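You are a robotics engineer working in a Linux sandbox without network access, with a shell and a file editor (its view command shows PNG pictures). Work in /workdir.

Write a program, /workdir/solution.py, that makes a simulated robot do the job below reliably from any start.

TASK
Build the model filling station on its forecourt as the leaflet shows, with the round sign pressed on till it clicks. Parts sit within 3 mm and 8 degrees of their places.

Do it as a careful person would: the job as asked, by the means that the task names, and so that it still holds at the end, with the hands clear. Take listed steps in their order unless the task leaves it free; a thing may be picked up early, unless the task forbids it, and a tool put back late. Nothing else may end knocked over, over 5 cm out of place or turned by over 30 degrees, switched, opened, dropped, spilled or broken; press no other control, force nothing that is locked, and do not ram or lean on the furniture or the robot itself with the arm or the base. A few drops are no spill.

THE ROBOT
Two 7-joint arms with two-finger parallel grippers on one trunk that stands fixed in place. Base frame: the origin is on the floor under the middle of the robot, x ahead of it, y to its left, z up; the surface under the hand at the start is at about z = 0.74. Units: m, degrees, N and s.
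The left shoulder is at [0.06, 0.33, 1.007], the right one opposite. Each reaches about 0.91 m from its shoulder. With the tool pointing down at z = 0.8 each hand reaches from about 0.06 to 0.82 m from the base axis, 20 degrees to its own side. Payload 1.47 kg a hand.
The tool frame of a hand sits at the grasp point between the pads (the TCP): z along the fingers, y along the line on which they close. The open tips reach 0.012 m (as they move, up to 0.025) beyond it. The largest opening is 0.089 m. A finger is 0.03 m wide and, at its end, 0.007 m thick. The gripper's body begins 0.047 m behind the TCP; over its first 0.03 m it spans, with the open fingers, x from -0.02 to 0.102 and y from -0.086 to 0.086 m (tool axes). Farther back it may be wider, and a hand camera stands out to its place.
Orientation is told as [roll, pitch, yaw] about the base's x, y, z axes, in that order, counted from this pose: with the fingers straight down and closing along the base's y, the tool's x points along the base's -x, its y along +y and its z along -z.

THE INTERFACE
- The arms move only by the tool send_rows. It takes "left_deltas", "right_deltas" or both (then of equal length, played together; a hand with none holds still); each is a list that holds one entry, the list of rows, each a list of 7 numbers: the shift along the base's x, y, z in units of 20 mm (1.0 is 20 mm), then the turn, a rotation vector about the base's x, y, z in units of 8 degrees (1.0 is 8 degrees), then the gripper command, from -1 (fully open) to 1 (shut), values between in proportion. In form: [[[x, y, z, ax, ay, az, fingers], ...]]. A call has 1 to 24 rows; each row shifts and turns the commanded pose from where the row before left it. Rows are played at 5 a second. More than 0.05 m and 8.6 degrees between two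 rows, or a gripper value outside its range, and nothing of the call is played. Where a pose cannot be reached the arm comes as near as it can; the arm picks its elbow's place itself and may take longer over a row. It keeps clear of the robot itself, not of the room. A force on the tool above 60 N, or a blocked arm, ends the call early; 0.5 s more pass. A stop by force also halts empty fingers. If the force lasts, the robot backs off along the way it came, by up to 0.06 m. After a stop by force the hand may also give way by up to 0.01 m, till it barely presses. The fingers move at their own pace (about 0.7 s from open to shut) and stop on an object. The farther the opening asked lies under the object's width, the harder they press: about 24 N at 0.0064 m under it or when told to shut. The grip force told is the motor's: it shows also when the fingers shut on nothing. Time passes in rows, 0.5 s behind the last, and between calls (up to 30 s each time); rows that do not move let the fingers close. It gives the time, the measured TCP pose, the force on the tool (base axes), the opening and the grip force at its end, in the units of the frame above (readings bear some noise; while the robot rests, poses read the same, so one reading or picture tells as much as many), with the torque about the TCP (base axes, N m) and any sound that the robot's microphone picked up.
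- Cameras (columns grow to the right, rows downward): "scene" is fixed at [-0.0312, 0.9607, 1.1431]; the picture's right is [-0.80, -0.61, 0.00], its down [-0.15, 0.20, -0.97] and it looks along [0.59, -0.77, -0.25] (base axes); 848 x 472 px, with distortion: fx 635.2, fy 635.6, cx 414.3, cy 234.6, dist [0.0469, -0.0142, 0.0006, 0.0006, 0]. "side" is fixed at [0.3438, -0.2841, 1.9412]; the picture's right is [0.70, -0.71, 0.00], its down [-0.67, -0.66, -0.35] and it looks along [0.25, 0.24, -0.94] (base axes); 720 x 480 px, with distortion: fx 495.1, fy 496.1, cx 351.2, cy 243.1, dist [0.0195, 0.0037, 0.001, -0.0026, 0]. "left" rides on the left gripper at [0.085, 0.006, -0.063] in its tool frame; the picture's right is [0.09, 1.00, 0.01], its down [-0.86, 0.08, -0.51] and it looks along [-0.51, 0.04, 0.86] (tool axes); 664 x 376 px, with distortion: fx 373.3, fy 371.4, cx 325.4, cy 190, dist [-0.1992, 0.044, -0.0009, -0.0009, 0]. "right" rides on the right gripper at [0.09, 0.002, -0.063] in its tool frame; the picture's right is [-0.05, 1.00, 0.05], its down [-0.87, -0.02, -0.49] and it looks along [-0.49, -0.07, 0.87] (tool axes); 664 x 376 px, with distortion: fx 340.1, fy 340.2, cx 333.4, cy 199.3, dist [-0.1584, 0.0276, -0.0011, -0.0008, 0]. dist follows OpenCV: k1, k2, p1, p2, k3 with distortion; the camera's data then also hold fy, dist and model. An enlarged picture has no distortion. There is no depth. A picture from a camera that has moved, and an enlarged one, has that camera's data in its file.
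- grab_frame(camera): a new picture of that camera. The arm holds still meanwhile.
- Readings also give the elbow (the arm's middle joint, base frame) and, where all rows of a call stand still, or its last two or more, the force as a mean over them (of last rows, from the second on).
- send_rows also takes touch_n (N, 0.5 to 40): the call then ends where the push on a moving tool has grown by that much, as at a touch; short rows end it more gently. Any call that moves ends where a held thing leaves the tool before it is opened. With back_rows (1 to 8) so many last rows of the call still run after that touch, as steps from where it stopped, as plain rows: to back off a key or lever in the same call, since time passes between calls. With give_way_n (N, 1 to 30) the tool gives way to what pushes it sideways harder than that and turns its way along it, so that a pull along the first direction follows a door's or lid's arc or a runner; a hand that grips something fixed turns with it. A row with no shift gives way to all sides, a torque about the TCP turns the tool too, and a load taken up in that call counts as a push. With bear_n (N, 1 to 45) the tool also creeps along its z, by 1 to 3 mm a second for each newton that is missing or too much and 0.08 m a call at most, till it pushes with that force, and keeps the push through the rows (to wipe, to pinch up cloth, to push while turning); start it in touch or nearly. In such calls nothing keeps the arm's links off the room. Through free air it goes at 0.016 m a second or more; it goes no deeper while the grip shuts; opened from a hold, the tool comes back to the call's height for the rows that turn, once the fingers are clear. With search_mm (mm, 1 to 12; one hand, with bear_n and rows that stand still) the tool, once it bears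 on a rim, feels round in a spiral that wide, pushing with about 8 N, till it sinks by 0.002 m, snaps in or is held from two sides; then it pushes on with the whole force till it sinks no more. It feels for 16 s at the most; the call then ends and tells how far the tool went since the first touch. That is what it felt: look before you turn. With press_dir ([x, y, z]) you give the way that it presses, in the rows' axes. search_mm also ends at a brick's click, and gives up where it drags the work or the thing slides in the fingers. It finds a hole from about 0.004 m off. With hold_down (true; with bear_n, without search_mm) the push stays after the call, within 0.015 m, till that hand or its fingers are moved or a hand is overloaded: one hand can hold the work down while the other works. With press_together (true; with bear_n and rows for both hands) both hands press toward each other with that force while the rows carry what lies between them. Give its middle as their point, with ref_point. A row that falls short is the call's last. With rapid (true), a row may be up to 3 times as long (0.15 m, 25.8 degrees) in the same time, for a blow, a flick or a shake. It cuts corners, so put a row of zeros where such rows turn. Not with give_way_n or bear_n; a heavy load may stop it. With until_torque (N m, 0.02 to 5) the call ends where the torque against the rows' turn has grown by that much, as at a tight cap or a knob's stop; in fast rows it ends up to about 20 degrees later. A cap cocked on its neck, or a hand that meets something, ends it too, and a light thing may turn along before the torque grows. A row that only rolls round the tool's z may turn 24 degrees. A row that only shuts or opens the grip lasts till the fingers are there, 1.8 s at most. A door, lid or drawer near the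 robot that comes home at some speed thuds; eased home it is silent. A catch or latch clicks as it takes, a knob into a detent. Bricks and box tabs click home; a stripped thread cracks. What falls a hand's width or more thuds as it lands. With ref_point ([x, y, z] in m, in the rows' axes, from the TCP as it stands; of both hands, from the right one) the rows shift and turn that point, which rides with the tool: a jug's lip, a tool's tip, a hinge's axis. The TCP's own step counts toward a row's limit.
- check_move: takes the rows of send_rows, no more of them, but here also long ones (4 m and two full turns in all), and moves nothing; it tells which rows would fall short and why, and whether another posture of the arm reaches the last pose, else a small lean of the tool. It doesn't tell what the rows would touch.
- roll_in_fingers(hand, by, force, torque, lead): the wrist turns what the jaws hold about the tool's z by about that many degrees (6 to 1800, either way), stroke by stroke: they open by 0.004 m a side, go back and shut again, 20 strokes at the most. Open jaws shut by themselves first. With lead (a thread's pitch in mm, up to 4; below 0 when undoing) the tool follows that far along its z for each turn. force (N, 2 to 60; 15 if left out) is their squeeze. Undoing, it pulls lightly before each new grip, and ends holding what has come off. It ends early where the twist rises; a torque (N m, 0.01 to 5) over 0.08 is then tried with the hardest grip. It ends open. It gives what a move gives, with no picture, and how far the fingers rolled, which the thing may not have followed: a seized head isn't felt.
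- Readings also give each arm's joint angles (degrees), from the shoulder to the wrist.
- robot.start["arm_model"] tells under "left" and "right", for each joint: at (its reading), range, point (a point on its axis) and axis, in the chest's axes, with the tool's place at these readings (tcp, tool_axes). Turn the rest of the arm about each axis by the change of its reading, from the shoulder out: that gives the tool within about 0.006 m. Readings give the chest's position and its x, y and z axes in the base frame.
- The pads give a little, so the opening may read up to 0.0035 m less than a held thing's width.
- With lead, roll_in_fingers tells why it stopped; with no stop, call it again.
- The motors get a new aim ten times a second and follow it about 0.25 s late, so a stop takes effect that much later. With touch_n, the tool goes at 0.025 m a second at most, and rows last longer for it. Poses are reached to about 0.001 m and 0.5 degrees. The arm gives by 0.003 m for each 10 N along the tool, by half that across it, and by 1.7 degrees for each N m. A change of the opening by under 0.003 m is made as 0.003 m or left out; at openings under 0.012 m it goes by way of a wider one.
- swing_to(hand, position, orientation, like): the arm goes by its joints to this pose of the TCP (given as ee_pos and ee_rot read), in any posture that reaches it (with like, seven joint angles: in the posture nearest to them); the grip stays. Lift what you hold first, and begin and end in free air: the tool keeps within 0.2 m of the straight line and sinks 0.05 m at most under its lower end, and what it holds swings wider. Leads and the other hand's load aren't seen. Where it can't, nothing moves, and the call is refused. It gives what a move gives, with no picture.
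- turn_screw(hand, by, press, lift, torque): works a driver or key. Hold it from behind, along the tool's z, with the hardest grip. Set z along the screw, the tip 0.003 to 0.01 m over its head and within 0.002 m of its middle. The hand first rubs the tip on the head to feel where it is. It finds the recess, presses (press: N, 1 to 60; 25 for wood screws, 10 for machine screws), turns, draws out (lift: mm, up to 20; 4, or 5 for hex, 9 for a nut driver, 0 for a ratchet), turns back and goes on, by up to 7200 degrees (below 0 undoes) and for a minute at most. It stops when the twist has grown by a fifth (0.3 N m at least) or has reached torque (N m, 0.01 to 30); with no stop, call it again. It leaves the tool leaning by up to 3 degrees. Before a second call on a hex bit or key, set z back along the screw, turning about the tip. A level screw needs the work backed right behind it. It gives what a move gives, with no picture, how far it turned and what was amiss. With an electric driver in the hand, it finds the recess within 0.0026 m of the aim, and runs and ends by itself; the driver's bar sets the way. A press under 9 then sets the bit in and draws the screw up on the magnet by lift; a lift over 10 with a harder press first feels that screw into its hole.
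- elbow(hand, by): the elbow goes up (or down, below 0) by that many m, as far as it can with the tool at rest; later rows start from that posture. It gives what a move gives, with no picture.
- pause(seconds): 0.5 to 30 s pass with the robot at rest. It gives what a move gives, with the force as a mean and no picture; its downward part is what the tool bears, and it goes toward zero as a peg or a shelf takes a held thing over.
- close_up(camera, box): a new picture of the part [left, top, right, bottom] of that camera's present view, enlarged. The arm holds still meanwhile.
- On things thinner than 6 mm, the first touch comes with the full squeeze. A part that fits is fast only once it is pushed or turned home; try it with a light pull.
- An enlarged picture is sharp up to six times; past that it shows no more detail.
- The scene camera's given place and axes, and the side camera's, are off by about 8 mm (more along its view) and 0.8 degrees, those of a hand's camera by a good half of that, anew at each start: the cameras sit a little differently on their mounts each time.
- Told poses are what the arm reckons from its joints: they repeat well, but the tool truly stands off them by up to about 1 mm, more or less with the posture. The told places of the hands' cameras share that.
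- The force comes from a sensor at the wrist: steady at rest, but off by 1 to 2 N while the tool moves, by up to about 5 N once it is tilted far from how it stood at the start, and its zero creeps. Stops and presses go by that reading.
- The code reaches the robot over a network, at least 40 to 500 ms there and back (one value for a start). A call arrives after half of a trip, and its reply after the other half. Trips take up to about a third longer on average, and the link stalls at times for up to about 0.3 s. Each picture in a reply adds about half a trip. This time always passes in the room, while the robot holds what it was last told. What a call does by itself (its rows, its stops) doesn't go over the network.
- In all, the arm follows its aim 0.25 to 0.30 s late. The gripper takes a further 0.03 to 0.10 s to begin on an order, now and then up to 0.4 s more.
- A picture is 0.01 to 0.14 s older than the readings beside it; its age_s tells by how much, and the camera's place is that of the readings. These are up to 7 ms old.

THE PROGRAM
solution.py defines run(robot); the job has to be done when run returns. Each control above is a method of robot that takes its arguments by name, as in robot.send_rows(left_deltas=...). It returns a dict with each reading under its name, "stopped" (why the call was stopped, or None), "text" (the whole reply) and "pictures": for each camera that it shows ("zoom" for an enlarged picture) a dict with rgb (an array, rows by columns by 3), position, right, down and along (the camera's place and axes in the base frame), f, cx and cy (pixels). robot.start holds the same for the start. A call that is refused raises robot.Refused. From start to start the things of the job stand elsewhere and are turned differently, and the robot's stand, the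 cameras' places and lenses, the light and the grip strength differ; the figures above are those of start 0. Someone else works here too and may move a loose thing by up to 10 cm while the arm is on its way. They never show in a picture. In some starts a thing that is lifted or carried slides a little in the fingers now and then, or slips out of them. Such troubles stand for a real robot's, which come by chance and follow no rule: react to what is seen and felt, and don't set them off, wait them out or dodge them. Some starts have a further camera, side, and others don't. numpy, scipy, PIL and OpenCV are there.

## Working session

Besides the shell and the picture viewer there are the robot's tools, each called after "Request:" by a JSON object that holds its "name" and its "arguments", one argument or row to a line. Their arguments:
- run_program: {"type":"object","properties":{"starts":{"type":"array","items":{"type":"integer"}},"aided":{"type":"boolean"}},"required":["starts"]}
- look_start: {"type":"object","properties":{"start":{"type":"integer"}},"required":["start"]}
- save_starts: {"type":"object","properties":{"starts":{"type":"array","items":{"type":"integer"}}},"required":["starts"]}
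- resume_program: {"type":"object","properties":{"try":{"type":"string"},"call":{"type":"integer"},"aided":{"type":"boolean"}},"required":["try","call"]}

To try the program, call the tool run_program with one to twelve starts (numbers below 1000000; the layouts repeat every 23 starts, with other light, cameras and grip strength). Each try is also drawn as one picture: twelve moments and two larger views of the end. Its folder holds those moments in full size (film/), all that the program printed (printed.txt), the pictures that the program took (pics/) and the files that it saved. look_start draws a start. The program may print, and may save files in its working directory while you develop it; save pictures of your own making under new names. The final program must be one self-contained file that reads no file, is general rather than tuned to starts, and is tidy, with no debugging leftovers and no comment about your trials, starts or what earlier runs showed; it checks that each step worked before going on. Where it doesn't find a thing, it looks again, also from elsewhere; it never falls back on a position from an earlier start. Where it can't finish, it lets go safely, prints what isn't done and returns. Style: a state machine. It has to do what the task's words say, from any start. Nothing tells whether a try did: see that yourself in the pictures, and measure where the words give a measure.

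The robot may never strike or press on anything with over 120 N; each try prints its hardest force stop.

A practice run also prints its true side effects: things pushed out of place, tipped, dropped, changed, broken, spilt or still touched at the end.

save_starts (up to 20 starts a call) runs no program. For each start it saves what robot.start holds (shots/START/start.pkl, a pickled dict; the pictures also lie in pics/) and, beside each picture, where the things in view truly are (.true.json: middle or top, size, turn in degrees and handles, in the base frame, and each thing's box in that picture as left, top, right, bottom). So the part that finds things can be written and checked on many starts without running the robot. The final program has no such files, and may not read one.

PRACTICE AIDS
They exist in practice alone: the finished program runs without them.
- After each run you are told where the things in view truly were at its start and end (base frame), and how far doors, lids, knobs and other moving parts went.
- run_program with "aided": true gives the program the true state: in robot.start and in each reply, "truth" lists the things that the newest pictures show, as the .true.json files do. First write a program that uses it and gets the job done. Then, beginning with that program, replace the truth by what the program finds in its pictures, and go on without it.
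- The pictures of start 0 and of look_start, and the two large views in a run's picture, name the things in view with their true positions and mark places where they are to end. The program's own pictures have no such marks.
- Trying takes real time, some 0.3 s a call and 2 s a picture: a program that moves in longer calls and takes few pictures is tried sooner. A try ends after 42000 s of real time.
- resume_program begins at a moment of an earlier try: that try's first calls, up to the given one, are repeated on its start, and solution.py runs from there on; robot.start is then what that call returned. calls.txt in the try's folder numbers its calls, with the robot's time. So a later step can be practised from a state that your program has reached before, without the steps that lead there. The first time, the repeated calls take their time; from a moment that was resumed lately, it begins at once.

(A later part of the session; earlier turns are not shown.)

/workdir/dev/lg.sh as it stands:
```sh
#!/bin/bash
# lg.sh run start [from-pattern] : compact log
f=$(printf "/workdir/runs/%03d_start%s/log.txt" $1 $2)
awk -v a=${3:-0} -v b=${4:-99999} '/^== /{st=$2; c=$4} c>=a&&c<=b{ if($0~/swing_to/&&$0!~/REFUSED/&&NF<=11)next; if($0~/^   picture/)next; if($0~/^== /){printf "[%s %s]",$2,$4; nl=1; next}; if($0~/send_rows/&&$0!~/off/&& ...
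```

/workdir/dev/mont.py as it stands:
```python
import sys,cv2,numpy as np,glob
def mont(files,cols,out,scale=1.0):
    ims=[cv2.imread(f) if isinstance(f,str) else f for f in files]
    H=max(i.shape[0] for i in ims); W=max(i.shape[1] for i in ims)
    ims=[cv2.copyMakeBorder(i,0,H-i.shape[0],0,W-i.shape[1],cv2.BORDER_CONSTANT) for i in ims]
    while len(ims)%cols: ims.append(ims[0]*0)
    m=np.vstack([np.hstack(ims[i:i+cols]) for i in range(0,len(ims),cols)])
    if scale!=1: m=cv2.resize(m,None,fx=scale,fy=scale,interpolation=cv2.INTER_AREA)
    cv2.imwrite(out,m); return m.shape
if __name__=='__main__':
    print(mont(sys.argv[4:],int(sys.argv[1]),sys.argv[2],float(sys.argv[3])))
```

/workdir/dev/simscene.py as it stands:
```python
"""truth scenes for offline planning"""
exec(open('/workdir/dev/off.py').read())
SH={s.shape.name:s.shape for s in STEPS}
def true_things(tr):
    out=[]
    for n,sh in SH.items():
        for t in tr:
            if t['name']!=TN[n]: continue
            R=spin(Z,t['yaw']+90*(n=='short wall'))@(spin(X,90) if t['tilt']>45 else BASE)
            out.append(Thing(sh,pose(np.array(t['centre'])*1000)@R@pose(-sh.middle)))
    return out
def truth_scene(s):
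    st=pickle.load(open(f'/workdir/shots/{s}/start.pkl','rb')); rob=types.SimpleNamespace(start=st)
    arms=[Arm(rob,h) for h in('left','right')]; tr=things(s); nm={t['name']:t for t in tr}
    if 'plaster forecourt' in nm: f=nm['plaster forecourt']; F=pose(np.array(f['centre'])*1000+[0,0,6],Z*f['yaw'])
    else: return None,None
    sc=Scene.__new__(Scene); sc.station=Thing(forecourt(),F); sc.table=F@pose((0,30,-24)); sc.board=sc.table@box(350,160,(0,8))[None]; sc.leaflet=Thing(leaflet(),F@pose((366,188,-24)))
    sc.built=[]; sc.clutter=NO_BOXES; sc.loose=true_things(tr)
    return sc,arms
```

View /workdir/runs/029_start0/film.png

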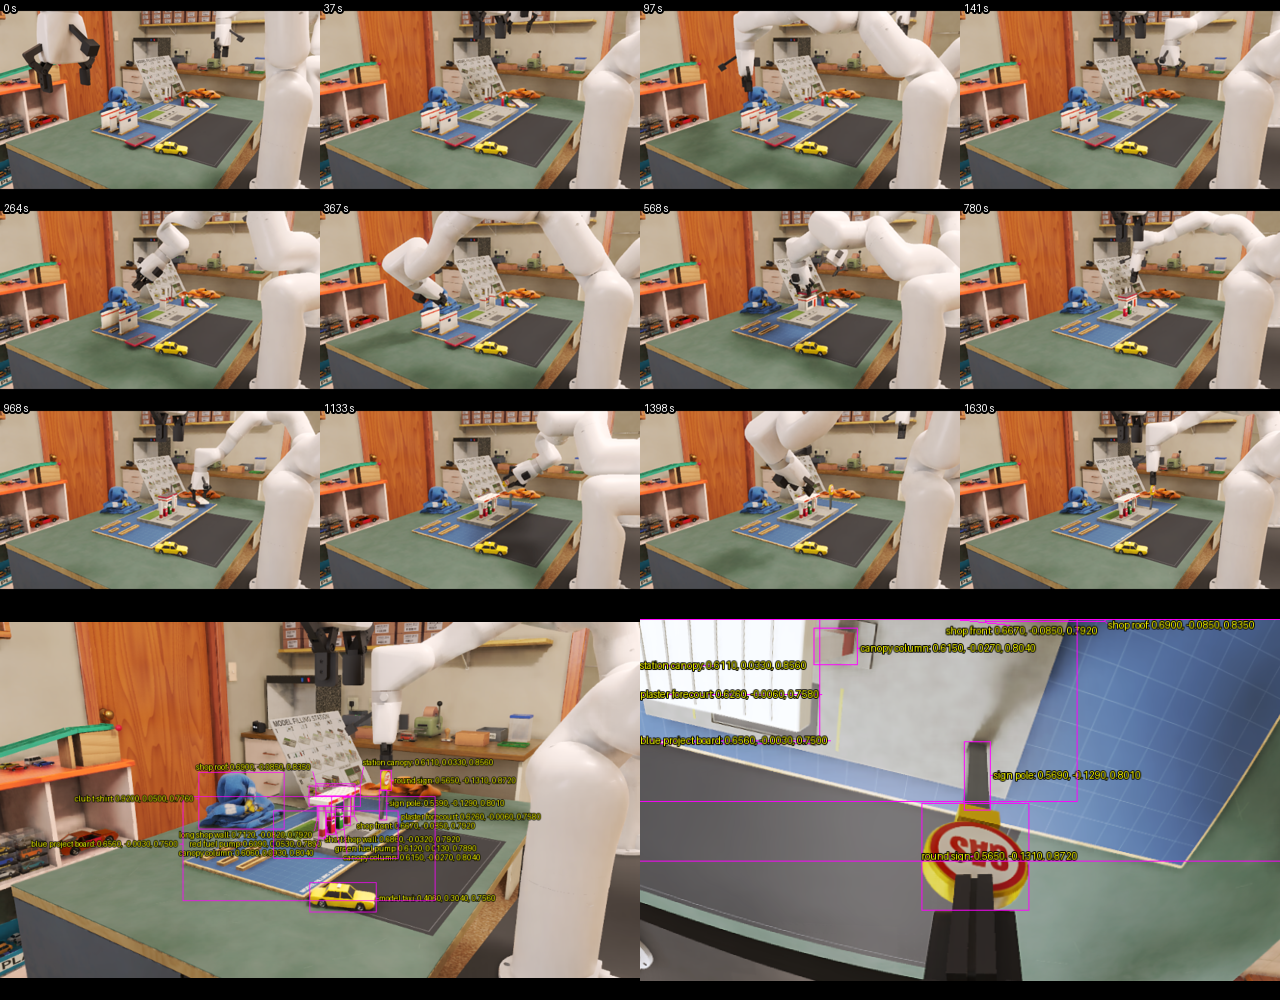

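```bash
cd /workdir && dev/lg.sh 29 0 417 590 | cut -c1-200
```

```text
[choose 417] review 2s missing [] 
 PLAN canopy right w54.0 tilt 0/0 [-11.0,-0.0,24.5] [180.0,0.0,0.0] 
[approach 427] locate canopy [99] 0.87 [-0.1,-0.0,0.0] [-0.1,-0.1,-0.0]
[take 432] #434 r 16 {touch_n: 4} F [-0.2,-0.5,0.6] w 64.1  
[bring 438] #443 r 4 {touch_n: 6} F [-0.3,-0.1,-0.2] w 54.0  
[aim 443] locate forecourt [100] 0.33 [-0.4,0.1,0.4] [0.0,-0.0,-0.0]
 locate forecourt [101] 0.59 [0.8,-0.8,0.5] [-0.1,0.1,0.2]
 locate canopy [100,101] 0.81 [-1.1,0.2,0.1] [0.2,0.7,0.2]
 locate canopy [100,101] 0.81 [-1.1,0.2,0.1] [0.2,0.7,0.2]
 reconcile [-0.2,0.3,0.0] [-0.0,-0.0,-0.0] [-0.0,0.1,0.1] [0.1,0.0,0.0]
[lower 447] #448 r 9 {touch_n: 4} off [0.1,-0.1,8.0] [-0.2,-0.1,-0.0] F [0.5,-0.3,-0.2] w 54.0  
[seat 448] #449 r 12 {touch_n: 3.5} off [-0.1,0.4,-0.9] [-0.1,-0.3,-0.0] F [-0.0,-0.3,1.9] w 54.0  
[let_go 449] #450 r 1  off [-0.2,-0.3,-2.8] [-0.4,0.2,-0.0] F [0.1,-0.3,0.6] w 64.4  
[check 451] locate forecourt [102] 0.18 [0.2,-0.1,0.2] [0.0,-0.0,-0.0]
 locate forecourt [103] 0.40 [1.0,-0.9,0.3] [-0.0,0.1,0.2]
 locate canopy [102,103] 0.90 [0.5,0.2,-0.8] [-0.1,-0.2,-0.0]
[choose 453] review 1s missing [] 
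 PLAN pole right w12.0 tilt 10/10 [0.0,-10.5,84.0] [-180.0,-10.0,90.0] 
[approach 462] locate pole [107] 0.58 [-0.1,-0.2,-0.0] [0.0,0.1,0.3]
[take 465] #467 r 16 {touch_n: 4} F [-0.4,-0.1,0.6] w 21.6  
[bring 469] #473 r 4 {touch_n: 6} F [-0.5,-0.6,0.5] w 11.9  
[aim 473] locate forecourt [108] 0.62 [-0.0,-0.7,-0.1] [0.0,-0.0,0.2]
 locate forecourt [109] 0.30 [0.2,-1.1,-0.5] [0.1,-0.1,0.4]
 locate pole [108,109] 0.69 [-0.5,0.2,-0.2] [-0.1,-0.5,0.1]
 locate pole [108,109] 0.68 [-0.5,0.2,-0.1] [-0.1,-0.5,0.1]
 reconcile [0.0,-0.0,-0.0] [0.0,-0.0,0.0] [0.0,0.0,-0.0] [-0.0,-0.0,0.0]
[lean_in 477] #478 r 4  off [5.5,-6.5,13.1] [3.7,4.0,-0.2] F [0.4,-0.4,0.2] w 11.9  
 #479 r 7 {touch_n: 2.5} off [-1.6,2.3,12.3] [4.4,3.9,-0.2] F [0.4,-0.3,0.5] w 11.9  
 #480 r 1  off [-0.9,1.2,12.1] [4.4,3.9,-0.2] F [0.2,-0.2,0.5] w 11.9  
 #481 r 1  off [-1.0,1.4,12.2] [4.4,3.9,-0.2] F [0.2,-0.3,0.6] w 11.9  
 #482 r 1  off [-1.1,1.4,12.2] [4.4,3.9,-0.2] F [0.3,-0.3,0.6] w 11.9  
 #483 r 8 {touch_n: 2} off [-0.9,1.2,9.9] [4.4,3.9,-0.2] F [0.3,-0.6,0.5] w 11.9 stopped in row 8 (right hand): the force on the tool changed by as much as was asked; the comm
 #484 r 13 {bear_n: 3,give_way_n: 2} off [-0.2,0.1,4.5] [4.7,4.1,-0.1] F [-1.2,1.8,1.2] w 11.9  
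 #485 r 5  off [0.4,-0.7,4.3] [-0.2,0.2,-0.0] F [-0.1,0.2,0.5] w 11.9  
[seat 485] #486 r 8 {touch_n: 3.5} off [0.0,-0.2,-1.5] [-0.2,0.1,-0.0] F [0.6,-0.5,3.0] w 11.9  
[let_go 486] #487 r 1  off [-0.0,-0.0,-2.4] [-0.2,0.1,-0.0] F [0.6,-0.2,0.5] w 22.0  
[check 488] locate forecourt [110] 0.55 [0.0,-0.1,-0.1] [0.0,-0.0,-0.2]
 locate forecourt [111] 0.22 [0.1,-0.5,-0.2] [0.1,-0.1,0.2]
 locate pole [110,111] 0.67 [1.3,-0.1,-2.0] [-0.1,-0.1,-0.4]
[choose 490] review 1s missing [] 
 PLAN sign left w44.0 tilt 24/70 [0.0,-23.0,27.7] [180.0,-70.0,90.0] 
[approach 498] locate sign [115] 0.87 [-0.5,-0.2,-0.1] [-0.0,0.0,0.5]
[take 503] #505 l 15 {touch_n: 4} F [-0.2,-0.2,0.3] w 54.4  
[bring 508][aim 512] locate forecourt [116] 0.53 [1.4,0.2,-0.2] [-0.0,-0.0,0.1]
 locate forecourt [117] 0.40 [0.5,-0.0,0.5] [0.0,0.1,0.2]
 locate sign [116,117] 0.81 [-0.3,-0.2,1.4] [0.6,0.5,-0.2]
 locate sign [116,117] 0.82 [-0.3,-0.2,1.4] [0.7,0.7,-0.2]
 reconcile [0.2,0.0,-0.1] [-0.0,0.0,0.0] [-0.1,-0.0,0.1] [0.2,-0.0,0.0]
[lower 515] #516 l 9 {touch_n: 4} off [-0.2,0.1,9.4] [0.4,0.1,0.2] F [-0.2,-0.2,-0.1] w 43.9  
 #517 l 1  off [0.6,0.8,8.3] [0.4,0.1,0.1] F [-0.0,-0.1,-0.1] w 43.9  
 #518 l 1  off [0.2,-0.6,9.3] [0.4,0.1,0.1] F [-0.1,-0.4,-0.3] w 43.9  
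 #519 l 1  off [-0.1,-0.2,9.2] [0.4,0.1,0.1] F [-0.1,0.1,-0.1] w 43.9  
[seat 519] #520 l 13 {touch_n: 3.5} off [0.4,-0.0,-0.7] [0.6,-0.0,0.2] F [0.2,-0.5,2.7] w 43.9  
[let_go 520] #521 l 1  off [-0.2,0.5,-3.3] [0.3,0.0,-0.0] F [0.4,-0.3,-0.1] w 53.6  
[check 522] locate forecourt [118] 0.43 [-0.5,0.1,0.0] [0.0,-0.0,0.0]
 locate forecourt [119] 0.42 [-0.9,-0.3,0.9] [-0.1,0.1,0.0]
 locate sign [118,119] 0.76 [0.4,0.3,-0.9] [-0.5,0.5,0.2]
[choose 524][press 524] #525 l 4  off [493.5,-133.1,928.0] F [0.0,0.0,0.1] w 53.6  
 #528 r 1  off [597.5,-236.6,1026.3] F [-0.2,-0.3,0.5] w 0.0  
 #530 r 4 {touch_n: 6} off [573.1,-128.2,933.0] F [-0.3,-0.3,0.6] w 0.0  
 #531 r 11 {touch_n: 3} off [573.4,-128.3,924.0] F [-0.2,-0.1,1.3] w 0.0 stopped in row 8 (right hand): the force on the tool changed by as much as was asked; the commanded po
 #532 r 8 {bear_n: 12} off [575.2,-126.6,922.4] F [-0.5,-0.3,12.2] w 0.0  [heard: snap]
 #533 r 8 {bear_n: 22} off [577.7,-126.0,922.3] F [-0.6,-0.1,22.1] w 0.0  
 #534 r 8 {bear_n: 32} off [579.8,-124.8,922.1] F [-0.4,0.1,31.8] w 0.0  
 #535 r 8 {bear_n: 40} off [582.8,-123.7,921.9] F [0.1,0.0,40.3] w 0.0  
 #536 r 8 {bear_n: 45} off [584.0,-123.1,921.8] F [0.8,0.2,44.8] w 0.0  
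 #537 r 8  off [565.6,-131.0,922.2] F [-0.2,-0.1,13.5] w 0.0  
!! Trouble(the sign does not click)
[recover 537][survey 540] locate forecourt [120,121,122,123] 0.65 [-0.9,0.1,0.3] [0.0,-0.0,-0.1]
 locate short wall [120,121,122,123] 0.34 [-1.7,-0.3,-0.5] [-0.3,1.1,-0.7]
 locate short wall [120,121,122,123] 0.43 [-0.6,1.2,-0.3] [4.8,3.5,1.6]
 locate long wall [120,121,122,123] 0.18 [0.8,0.9,0.1] [0.3,0.4,0.5]
 locate shop front [120,121,122,123] 0.55 [-0.3,-0.3,0.9] [0.2,-0.9,0.2]
 locate roof [120,121,122,123] 0.69 [1.1,-0.9,0.4] [0.0,0.1,0.4]
 locate red pump [120,121,122,123] 0.63 [-0.3,0.0,0.6] [-0.2,-0.7,-0.9]
 locate green pump [120,121,122,123] 0.28 [-0.4,-0.3,0.7] [0.3,0.7,-1.6]
 locate column [120,121,122,123] 0.31 [0.0,0.8,0.9] [-1.7,0.5,-1.8]
 locate column [120,121,122,123] 0.47 [0.3,-0.5,1.2] [0.2,0.1,-0.2]
 locate canopy [120,121,122,123] 0.79 [0.2,-0.2,-0.1] [0.1,-0.2,-0.1]
 locate pole [120,121,122,123] 0.66 [0.1,0.2,-3.8] [0.1,-0.1,0.4]
 locate sign [120,121,122,123] 0.59 [0.1,0.1,-1.7] [-0.2,-0.2,0.8]
 review 15s missing [short wall,pole] 
 review 71s missing [] 
[choose 585][press 585] #586 r 1  off [444.8,-362.0,926.5] F [-0.2,-0.4,0.1] w 0.0  
 #589 r 4 {touch_n: 6} off [571.8,-127.4,933.6] F [-0.4,-0.3,0.8] w 0.0  
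 #590 r 11 {touch_n: 3} off [571.6,-127.2,922.7] F [-0.3,-0.4,1.0] w 0.0 stopped in row 11 (right hand): the force on the tool changed by as much as was asked; the commanded p
 #591 r 8 {bear_n: 12} off [573.9,-126.7,922.3] F [0.0,-0.5,11.2] w 0.0  
 #592 r 8 {bear_n: 22} off [575.9,-124.9,922.0] F [-0.2,-0.2,22.0] w 0.0  
 #593 r 8 {bear_n: 32} off [578.8,-124.0,921.7] F [-0.3,-0.3,32.3] w 0.0  
 #594 r 8 {bear_n: 40} off [581.1,-123.4,921.8] F [-0.1,-0.4,40.3] w 0.0  
 #595 r 8 {bear_n: 45} off [582.4,-122.7,921.5] F [0.6,-0.2,44.7] w 0.0  
 #596 r 8  off [563.7,-130.8,922.4] F [-0.2,-0.7,12.5] w 0.0  
!! Trouble(the sign does not click)
```

```bash
cd /workdir && dev/lg.sh 29 13 330 380 | cut -c1-200; grep -n "picture" runs/029_start13/log.txt | tail -3; echo; grep -n "PLAN\|^!!" runs/029_start10/log.txt | cut -c1-150; grep "== choose" runs/029_start10/log.txt | tr '\n' ' '
```

```text
[aim 330] #335 l 24 {touch_n: 6} F [0.6,-0.5,1.3] w 24.0  
 locate forecourt [76] 0.67 [0.5,0.5,-0.1] [0.0,0.0,-0.2]
 locate forecourt [77] 0.75 [-1.2,-0.4,-0.2] [-0.1,0.1,-0.1]
 locate green pump [76,77] 0.33 [-0.0,0.9,0.4] [0.6,-0.8,0.2]
 locate green pump [76,77] 0.33 [-0.0,0.9,0.4] [0.6,-0.8,0.1]
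 locate green pump [76,77] 0.05 [0.0,-0.3,12.0] [0.2,8.9,-0.1]
 locate green pump [76,77] 0.11 [-2.7,0.1,30.2] [-0.0,1.8,0.2]
 locate green pump [76,77] 0.00 [-9.8,0.4,-8.7] [0.1,-15.9,0.3]
 locate green pump [76,77] 0.33 [-0.0,0.9,0.4] [0.7,29.1,0.5]
 locate green pump [76,77] 0.33 [-0.0,0.9,0.4] [0.6,14.1,0.3]
 locate green pump [76,77] 0.33 [-0.0,0.9,0.4] [0.6,-0.8,0.2]
 locate green pump [76,77] 0.33 [-0.0,0.9,0.4] [0.6,-15.8,-0.0]
 locate green pump [76,77] 0.33 [-0.0,0.9,0.4] [0.7,-30.8,-0.2]
 locate green pump [76,77] 0.07 [-13.6,0.7,-0.3] [0.1,-6.1,-0.1]
 locate green pump [76,77] 0.05 [-16.2,0.8,-4.6] [0.1,-9.7,0.1]
 locate green pump [76,77] 0.02 [3.2,1.1,-0.5] [-0.0,-1.2,0.5]
 reconcile [-0.0,0.0,-0.0] [-0.0,0.0,-0.0] [-0.0,0.0,0.0] [0.1,0.0,0.0]
[lean_in 336] #337 r 4  off [6.3,-6.0,9.5] [4.3,4.2,0.1] F [-0.1,0.4,-0.7] w 14.0  
 #338 r 8 {touch_n: 2.5} off [-1.6,0.7,10.8] [3.6,3.9,0.1] F [0.3,0.4,-0.3] w 14.0  
 #339 r 1  off [-1.6,0.6,10.7] [3.6,3.9,0.1] F [0.2,0.5,-0.3] w 14.0  
 #340 r 1  off [-1.0,1.6,10.6] [3.6,3.9,0.1] F [0.4,0.1,-0.2] w 14.0  
 #341 r 1  off [-1.1,1.6,10.8] [3.6,3.9,0.1] F [0.3,0.1,-0.3] w 14.0  
 #342 r 1  off [-1.1,1.6,10.7] [3.6,3.9,0.1] F [0.3,0.2,-0.3] w 14.0  
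 #343 r 9 {touch_n: 2} off [-1.5,1.2,7.1] [3.6,3.9,0.1] F [0.1,0.2,0.1] w 14.0 stopped in row 9 (right hand): the force on the tool changed by as much as was asked; the comman
 #344 r 13 {bear_n: 3,give_way_n: 2} off [-0.2,0.4,2.5] [4.0,4.0,0.1] F [-0.4,2.8,0.7] w 14.0  
 #345 r 4  off [0.4,0.1,2.7] [0.0,-0.2,0.0] F [-1.4,3.5,-1.1] w 14.0  
[seat 345] #346 r 6 {touch_n: 3.5} off [0.3,0.0,0.6] [-0.1,-0.2,-0.1] F [0.3,0.9,0.3] w 14.0 stopped in row 5 (right hand): the force on the tool changed by as much as was asked; the co
[let_go 346] #347 r 1  off [0.3,-0.2,0.4] [-0.2,-0.2,-0.0] F [0.3,0.3,-0.2] w 24.0  
[check 348] locate forecourt [78] 0.71 [-0.1,0.2,-0.4] [0.0,0.0,-0.1]
 locate forecourt [79] 0.64 [-1.8,-0.7,-0.2] [-0.1,0.1,0.1]
 locate green pump [78,79] 0.47 [0.0,-0.2,-0.1] [-0.0,0.3,-0.1]
[choose 350] #355 r 4 {touch_n: 6} F [0.6,0.1,-0.1] w 24.0  
 review 1s missing [] 
 PLAN column right w12.0 tilt 30/30 [8.5,0.0,82.7] [180.0,-30.0,180.0] 
[approach 360] locate column [83] 0.09 [0.2,-0.3,0.1] [0.0,-0.0,-0.4]
[choose 363] review 1s missing [] 
 PLAN column right w12.0 tilt 30/30 [8.5,0.0,82.7] [180.0,-30.0,180.0] 
[approach 370] #374 r 4 {touch_n: 6} F [0.5,-0.2,0.0] w 20.8  
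 locate column [87] 0.10 [1.1,0.1,0.1] [-0.0,0.0,-0.6]
[choose 375] review 0s missing [] 
 PLAN column right w12.0 tilt 30/30 [8.5,0.0,82.7] [180.0,-30.0,180.0] 
711:   picture 113 right
714:   picture 114 right
723:   picture 115 right

110:   PLAN short wall left w8.0 tilt 10/10 [0.4, 0.0, 67.8] [180.0, -10.0, 0.0] 
181:   PLAN short wall left w8.0 tilt 30/30 [-4.4, 0.0, 77.6] [180.0, -30.0, 0.0] 
254:   PLAN long wall left w8.0 tilt 50/50 [-6.7, 0.0, 75.6] [180.0, -50.0, 0.0] 
314:   PLAN shop front left w8.0 tilt 20/20 [0.8, 0.0, 67.9] [180.0, -20.0, 0.0] 
372:   PLAN roof left w57.0 tilt 30/30 [0.3, 0.0, 30.0] [180.0, -30.0, 0.0] 
437:   PLAN red pump right w14.0 tilt 1/0 [-0.0, 0.0, 49.0] [180.0, 0.0, 0.0] 
500:   PLAN green pump right w14.0 tilt 9/10 [-1.6, 0.0, 48.8] [180.0, -10.0, 0.0] 
598:   PLAN column right w12.0 tilt 0/0 [-11.0, -0.0, 71.9] [180.0, 0.0, 0.0] 
663:   PLAN column right w12.0 tilt 10/10 [1.5, 0.0, 82.8] [180.0, -10.0, 180.0] 
721:   PLAN canopy right w54.0 tilt 10/10 [3.3, 0.0, 27.2] [180.0, -10.0, 180.0] 
777:   PLAN pole left w12.0 tilt 2/90 [0.0, -24.9, 72.0] [-90.0, -90.0, 0.0] 
799:   PLAN pole left w12.0 tilt 2/90 [0.0, -21.9, 77.0] [-90.0, -90.0, 0.0] 
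820:   PLAN pole left w12.0 tilt 3/90 [0.0, -24.9, 77.0] [-90.0, -90.0, 0.0] 
841:   PLAN pole left w12.0 tilt 3/90 [0.0, -24.9, 54.0] [-90.0, -90.0, 0.0] 
861:   PLAN pole left w12.0 tilt 4/90 [0.0, -24.9, 77.0] [-90.0, -90.0, 0.0] 
882:   PLAN pole left w12.0 tilt 4/90 [0.0, -24.9, 77.0] [-90.0, -90.0, 0.0] 
903:   PLAN pole left w12.0 tilt 7/90 [0.0, -24.9, 77.0] [-90.0, -90.0, 0.0] 
925:   PLAN pole left w12.0 tilt 7/90 [0.0, -24.9, 61.0] [-90.0, -90.0, 0.0] 
948:   PLAN pole left w12.0 tilt 7/0 [-0.0, 24.9, 43.0] [90.0, 90.0, 0.0] STAGE
962:!! Trouble('the pole is not between the fingers')
1033:!! Trouble('the short wall is not to be seen')
1098:!! Trouble('the short wall is not to be seen')
1163:!! Trouble('the short wall is not to be seen')
== choose call 73 real 184 == choose call 109 real 288 == choose call 149 real 386 == choose call 184 real 478 == choose call 221 real 570 == choose call 259 real 650 == choose call 297 real 740 == choose call 341 real 840 == choose call 380 real 956 == choose call 417 real 1060 == choose call 453 real 1142 == choose call 467 real 1172 == choose call 482 real 1199 == choose call 497 real 1231 == choose call 511 real 1261 == choose call 525 real 1292 == choose call 539 real 1317 == choose call 554 real 1345 == choose call 569 real 1373 == choose call 637 real 1555 == choose call 680 real 1744 == choose call 724 real 1915 
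```

```bash
cd /workdir && cat dev/ov.py dev/show.py; python3 dev/ov.py 029:13 2 1 112 113 114 115
```

```text
"""ov.py run:start cols scale pic-indices... : overlays of the locate calls -> tmp/m.png"""
import sys; A=sys.argv[1:]
exec(open('/workdir/dev/simscene.py').read())
r,s=A[0].split(':'); V,S,tr,calls,start=load2(f'{int(r):03d}_start{s}')
def station(built):
    sh=forecourt()
    for st in STEPS[:len(built)]: sh.join(st.shape,st.goal,all(st.lead))
    return sh.finished()
ims=[]
for n in map(int,A[3:]):
    v=V[n]; items={}; told=v.told; im=None
    for c in calls:
        for k,t in c[4]:
            if k==n and (c[1] not in items or c[8]>items[c[1]][8]+.06): items[c[1]]=c+(t,)
    im=v.rgb[...,::-1].copy()
    for name,c in items.items():
        v.told=c[10]; sh=station(c[2]) if name=='forecourt' else SH[name]; P=c[9]
        _,seen,shown=v.facing(P,sh.edges); shown&=v.unhidden(sh,P,sh.edges,c[6])
        for u in v.pixels(seen[shown]):
            if abs(u).max()<1e4: cv2.circle(im,(int(u[0]*16),int(u[1]*16)),16,(255,0,255) if name=='forecourt' else (0,255,0),-1,cv2.LINE_AA,4)
    cv2.putText(im,str(n),(5,22),0,.8,(0,255,255),2); ims.append(im)
print(mont(ims,int(A[1]),'/workdir/tmp/m.png',float(A[2])))
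"""show.py run[_startS] cols scale indices|tags -> tmp/m.png"""
import sys,pickle,glob; sys.path.insert(0,'/workdir/dev')
from mont import mont
import cv2
r=sys.argv[1].split(':')
d=glob.glob(f'/workdir/runs/{int(r[0]):03d}_'+('start'+r[1] if len(r)>1 else '*'))[0]
S=pickle.load(open(d+'/shots.pkl','rb'))
if isinstance(S,tuple): S=S[0]
if len(sys.argv)==2: print(' '.join(f"{i}:{s['tag']}" for i,s in enumerate(S))); sys.exit()
sel=[]
for a in sys.argv[4:]:
    sel+=[int(a)] if a.lstrip('-').isdigit() else [i for i,s in enumerate(S) if a in s['tag']]
ims=[]
for i in sel:
    im=S[i]['rgb']; im=(im if im.ndim==3 else cv2.imdecode(im,1))[...,::-1].copy(); cv2.putText(im,str(i),(5,22),0,.8,(0,255,255),2); ims.append(im)
print(mont(ims,int(sys.argv[2]),'/workdir/tmp/m.png',float(sys.argv[3])))
(754, 1328, 3)
```

View /workdir/tmp/m.png

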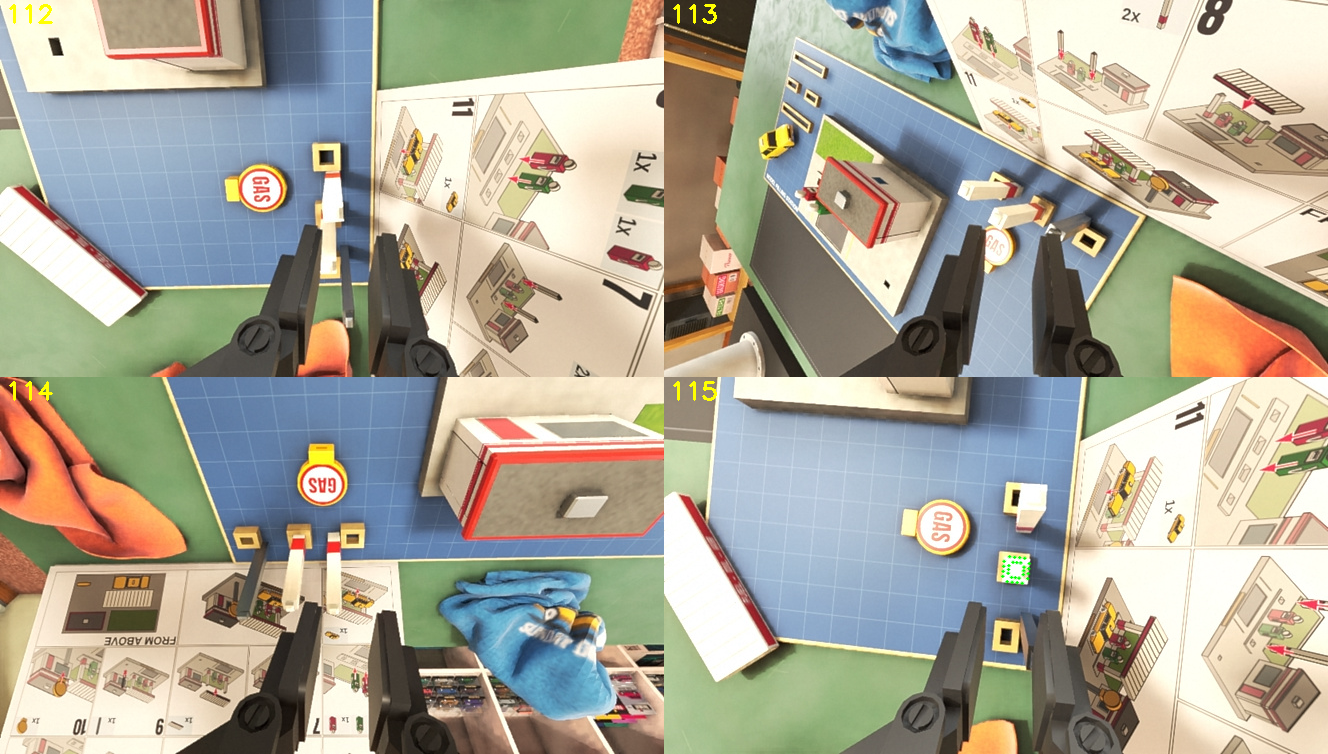

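```bash
cd /workdir && grep -n "pole\|sign " runs/029_start10/log.txt | cut -c1-120 | head -40; sed -n 760,785p runs/029_start10/log.txt | cut -c1-150
```

```text
91:     sign 0.52 [669.8, -308.8, 755.4] [-0.1, 0.1, 150.2] 
92:     pole 0.42 [770.3, -344.4, 755.9] [-0.2, 0.4, 107.8]
433:     sign 0.66 [668.8, -309.1, 754.7] [-0.2, -0.7, 149.6] 
434:     pole 0.50 [770.0, -344.4, 755.6] [-0.2, -0.2, -73.1] 
497:     sign 0.74 [669.2, -309.0, 755.1] [-0.5, 0.5, 149.4] 
498:     pole 0.53 [770.1, -343.8, 754.4] [0.0, 0.2, -72.4] 
594:     sign 0.45 [668.6, -309.6, 753.6] [0.3, 0.5, 150.3] 
595:     pole 0.47 [769.6, -344.9, 754.2] [-0.2, -0.3, -71.5] 
660:     sign 0.46 [668.7, -309.0, 755.9] [0.4, 0.4, 149.9] 
661:     pole 0.45 [769.9, -344.2, 754.3] [0.1, 0.1, -70.4] 
718:     sign 0.64 [669.3, -309.7, 753.9] [0.1, -0.2, 148.9] 
719:     pole 0.44 [414.6, -183.9, 750.2] [-2.8, 2.6, 30.4] 
776:     pole 0.53 [488.2, -184.9, 750.2] [90.2, 2.1, -88.1]
777:   PLAN pole left w12.0 tilt 2/90 [0.0, -24.9, 72.0] [-90.0, -90.0, 0.0] 
785:   locate pole [109] 0.50 [-5.1, -1.3, -0.1] [0.0, 0.0, -0.6]
798:     pole 0.49 [487.5, -185.8, 752.5] [-89.8, -1.8, 91.4]
799:   PLAN pole left w12.0 tilt 2/90 [0.0, -21.9, 77.0] [-90.0, -90.0, 0.0] 
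806:   locate pole [113] 0.46 [-6.8, -1.2, -0.2] [0.0, 0.0, 0.1]
818:     sign 0.40 [667.5, -308.7, 756.5] [-0.7, -0.7, 150.5] 
819:     pole 0.45 [484.4, -185.5, 752.9] [-91.4, 2.1, 91.9]
820:   PLAN pole left w12.0 tilt 3/90 [0.0, -24.9, 77.0] [-90.0, -90.0, 0.0] 
828:   locate pole [117] 0.48 [-4.4, 0.0, -0.2] [0.0, 0.1, -1.3]
839:     sign 0.39 [668.4, -308.5, 756.6] [-0.7, -2.3, 149.7] 
840:     pole 0.59 [487.1, -184.6, 751.4] [-91.3, 2.3, 92.0]
841:   PLAN pole left w12.0 tilt 3/90 [0.0, -24.9, 54.0] [-90.0, -90.0, 0.0] 
849:   locate pole [121] 0.49 [-4.1, -0.9, -0.1] [0.0, 0.0, -1.5]
860:     pole 0.44 [486.5, -185.9, 752.5] [-90.1, 3.6, 91.3]
861:   PLAN pole left w12.0 tilt 4/90 [0.0, -24.9, 77.0] [-90.0, -90.0, 0.0] 
869:   locate pole [125] 0.47 [-5.7, -0.6, -0.2] [0.0, 0.0, -0.1]
880:     sign 0.58 [668.5, -308.5, 756.2] [-1.0, -2.0, 149.7] 
881:     pole 0.57 [487.5, -184.7, 751.8] [-91.3, 3.9, 92.0]
882:   PLAN pole left w12.0 tilt 4/90 [0.0, -24.9, 77.0] [-90.0, -90.0, 0.0] 
890:   locate pole [129] 0.47 [-6.4, -0.5, -0.2] [-0.0, 0.0, -1.7]
902:     pole 0.45 [485.5, -185.5, 752.7] [-91.6, 6.5, 92.0]
903:   PLAN pole left w12.0 tilt 7/90 [0.0, -24.9, 77.0] [-90.0, -90.0, 0.0] 
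911:   locate pole [133] 0.46 [-4.1, 0.1, -0.2] [-0.0, 0.0, -1.8]
923:     sign 0.76 [669.3, -308.8, 755.2] [0.2, -2.4, 150.6] 
924:     pole 0.52 [485.2, -183.5, 752.2] [-91.8, 6.8, 92.3]
925:   PLAN pole left w12.0 tilt 7/90 [0.0, -24.9, 61.0] [-90.0, -90.0, 0.0] 
933:   locate pole [137] 0.49 [-4.4, -2.3, -0.1] [0.0, -0.0, -1.3]
== check call 451 real 1140
   picture 104 right
   picture 105 left
   locate forecourt [104] 0.29 [-0.0, -0.1, 0.4] [-0.0, 0.0, 0.0]
   locate forecourt [105] 0.52 [-0.6, 0.9, 0.9] [0.0, 0.0, 0.1]
   locate canopy [104, 105] 0.75 [0.2, -0.1, -0.6] [0.0, 1.0, -0.0]
== choose call 453 real 1142
   #454 t873.2 swing_to l 0  dj 1 dp 1.1 w 67.1  
   #455 t875.0 swing_to l 0  dj 1 dp 0.4 w 67.1  
   #456 t877.2 swing_to r 0  dj 8 dp 0.8 w 63.2  
   picture 106 right
   #458 t879.5 swing_to r 0  dj 1 dp 0.7 w 63.2  
   picture 107 right
   #460 t882.7 swing_to r 0  dj 2 dp 0.7 w 63.2  
   picture 108 right
   review 3s missing [] 
     pole 0.53 [488.2, -184.9, 750.2] [90.2, 2.1, -88.1]
   PLAN pole left w12.0 tilt 2/90 [0.0, -24.9, 72.0] [-90.0, -90.0, 0.0] 
== approach call 461 real 1159
   #462 t890.2 swing_to r 0  dj 0 dp 0.7 w 63.2  
   #463 t892.5 swing_to r 0  dj 0 dp 0.6 w 63.2  
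   #464 t893.8 send_rows l 1  F [-0.8, -0.2, -0.5] w 21.5  
   #465 t895.8 swing_to l 0  dj 4 dp 1.2 w 21.5  
   #466 t897.7 swing_to l 0  dj 2 dp 0.5 w 21.5  
   picture 109 left
   locate pole [109] 0.50 [-5.1, -1.3, -0.1] [0.0, 0.0, -0.6]
```

```bash
cd /workdir && for s in 0 10; do grep "locate .* \[[0-9]*, [0-9]*, [0-9]*, [0-9]*\]" runs/029_start$s/log.txt | sed 's/   locate //; s/, /,/g' | cut -c1-90; done | awk '{printf "%s | ", $0; if(NR%2==0)print ""}'; python3 dev/show.py 029:10 3 0.66 98 99 100 106 107 108 142 143 144
```

```text
forecourt [120,121,122,123] 0.65 [-0.9,0.1,0.3] [0.0,-0.0,-0.1] | short wall [120,121,122,123] 0.34 [-1.7,-0.3,-0.5] [-0.3,1.1,-0.7] | 
short wall [120,121,122,123] 0.43 [-0.6,1.2,-0.3] [4.8,3.5,1.6] | long wall [120,121,122,123] 0.18 [0.8,0.9,0.1] [0.3,0.4,0.5] | 
shop front [120,121,122,123] 0.55 [-0.3,-0.3,0.9] [0.2,-0.9,0.2] | roof [120,121,122,123] 0.69 [1.1,-0.9,0.4] [0.0,0.1,0.4] | 
red pump [120,121,122,123] 0.63 [-0.3,0.0,0.6] [-0.2,-0.7,-0.9] | green pump [120,121,122,123] 0.28 [-0.4,-0.3,0.7] [0.3,0.7,-1.6] | 
column [120,121,122,123] 0.31 [0.0,0.8,0.9] [-1.7,0.5,-1.8] | column [120,121,122,123] 0.47 [0.3,-0.5,1.2] [0.2,0.1,-0.2] | 
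canopy [120,121,122,123] 0.79 [0.2,-0.2,-0.1] [0.1,-0.2,-0.1] | pole [120,121,122,123] 0.66 [0.1,0.2,-3.8] [0.1,-0.1,0.4] | 
sign [120,121,122,123] 0.59 [0.1,0.1,-1.7] [-0.2,-0.2,0.8] | forecourt [136,137,138,139] 0.61 [-0.0,0.0,0.2] [0.0,-0.0,-0.0] | 
short wall [136,137,138,139] 0.29 [0.3,1.7,2.3] [-2.3,0.6,-1.4] | long wall [136,137,138,139] 0.19 [1.1,2.0,0.4] [-0.9,1.5,1.6] | 
shop front [136,137,138,139] 0.40 [-0.3,-0.1,0.8] [0.1,-0.9,0.2] | roof [136,137,138,139] 0.76 [0.9,-0.9,0.2] [-0.0,-0.1,0.4] | 
red pump [136,137,138,139] 0.51 [-0.2,-0.3,0.1] [0.3,-1.8,0.2] | green pump [136,137,138,139] 0.14 [0.5,0.5,-1.8] [-0.7,-0.8,3.7] | 
column [136,137,138,139] 0.31 [-0.2,0.1,1.1] [-0.2,-0.6,0.1] | column [136,137,138,139] 0.40 [0.3,-0.4,1.1] [0.0,0.4,-0.2] | 
canopy [136,137,138,139] 0.73 [0.2,-0.1,-0.5] [-0.1,-0.3,-0.1] | sign [136,137,138,139] 0.59 [0.2,0.1,-1.8] [0.2,0.1,0.9] | 
forecourt [152,153,154,155] 0.65 [-0.0,0.0,-0.1] [0.0,-0.0,0.0] | long wall [152,153,154,155] 0.15 [0.3,-0.5,-1.2] [0.2,0.4,-0.8] | 
shop front [152,153,154,155] 0.45 [-0.2,-0.0,0.1] [0.4,-0.3,0.1] | roof [152,153,154,155] 0.83 [0.9,-1.1,0.2] [-0.1,0.4,0.2] | 
red pump [152,153,154,155] 0.35 [-0.4,0.5,0.0] [0.8,0.9,0.4] | column [152,153,154,155] 0.29 [-0.3,0.1,0.3] [-0.9,-1.1,0.4] | 
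column [152,153,154,155] 0.36 [0.7,-0.5,1.0] [-0.1,0.4,0.1] | canopy [152,153,154,155] 0.74 [0.4,-0.1,-0.5] [-0.0,0.1,-0.1] | 
sign [152,153,154,155] 0.67 [0.4,-0.2,-1.8] [0.4,0.7,0.7] | forecourt [142,143,144,145] 0.68 [-0.2,-0.4,-0.2] [-0.0,0.0,-0.1] | 
short wall [142,143,144,145] 0.24 [-1.6,-1.0,-1.2] [-1.8,0.5,-0.1] | short wall [142,143,144,145] 0.00 [-0.0,0.0,0.0] [0.0,0.0,0.0] | 
long wall [142,143,144,145] 0.48 [-0.1,0.2,-0.9] [-0.0,0.2,0.1] | shop front [142,143,144,145] 0.64 [-0.0,-0.3,0.9] [0.5,-1.0,0.3] | 
roof [142,143,144,145] 0.75 [0.9,0.4,0.2] [-0.3,0.1,0.1] | red pump [142,143,144,145] 0.53 [0.2,0.1,0.1] [0.4,0.3,-1.1] | 
green pump [142,143,144,145] 0.30 [0.1,-0.1,0.1] [-0.3,-0.5,-1.1] | column [142,143,144,145] 0.39 [0.0,0.2,0.8] [0.1,0.3,0.5] | 
column [142,143,144,145] 0.42 [0.1,-0.1,1.2] [0.2,0.8,0.2] | canopy [142,143,144,145] 0.85 [-0.7,0.0,-0.5] [-0.2,-0.6,0.1] | 
forecourt [158,159,160,161] 0.71 [0.0,0.2,0.1] [-0.0,0.0,-0.0] | short wall [158,159,160,161] 0.26 [-1.1,0.8,-0.2] [0.1,0.6,0.0] | 
long wall [158,159,160,161] 0.09 [-0.9,-1.1,0.0] [0.5,0.6,-1.8] | shop front [158,159,160,161] 0.58 [0.1,-0.0,1.1] [0.3,-1.1,0.3] | 
roof [158,159,160,161] 0.86 [0.8,0.2,0.2] [-0.4,0.0,0.2] | red pump [158,159,160,161] 0.54 [-0.8,0.6,-2.2] [0.0,-1.7,-1.3] | 
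green pump [158,159,160,161] 0.35 [-1.2,0.6,-1.9] [-0.2,-1.3,-1.2] | column [158,159,160,161] 0.24 [0.0,0.1,0.6] [0.1,0.2,-0.7] | 
column [158,159,160,161] 0.43 [-0.2,-0.0,1.4] [0.1,0.5,-1.4] | canopy [158,159,160,161] 0.84 [-0.3,-0.2,-1.0] [-0.1,-1.3,0.1] | 
forecourt [174,175,176,177] 0.71 [-0.5,-0.2,0.1] [0.0,-0.0,0.0] | short wall [174,175,176,177] 0.60 [3.9,4.7,4.4] [-0.6,-0.4,0.7] | 
shop front [174,175,176,177] 0.61 [-0.0,-0.0,0.7] [-0.1,-0.7,-0.0] | roof [174,175,176,177] 0.87 [0.7,0.7,-0.1] [-0.4,0.5,-0.1] | 
green pump [174,175,176,177] 0.18 [-1.3,-0.0,1.7] [-0.0,-2.9,0.1] | column [174,175,176,177] 0.32 [-0.2,0.1,1.1] [0.3,-0.2,-0.9] | 
column [174,175,176,177] 0.40 [-0.3,0.1,0.5] [-0.5,-0.4,1.8] | canopy [174,175,176,177] 0.80 [-0.3,-0.1,-0.7] [0.2,-0.8,0.1] | 
(746, 1315, 3)
```

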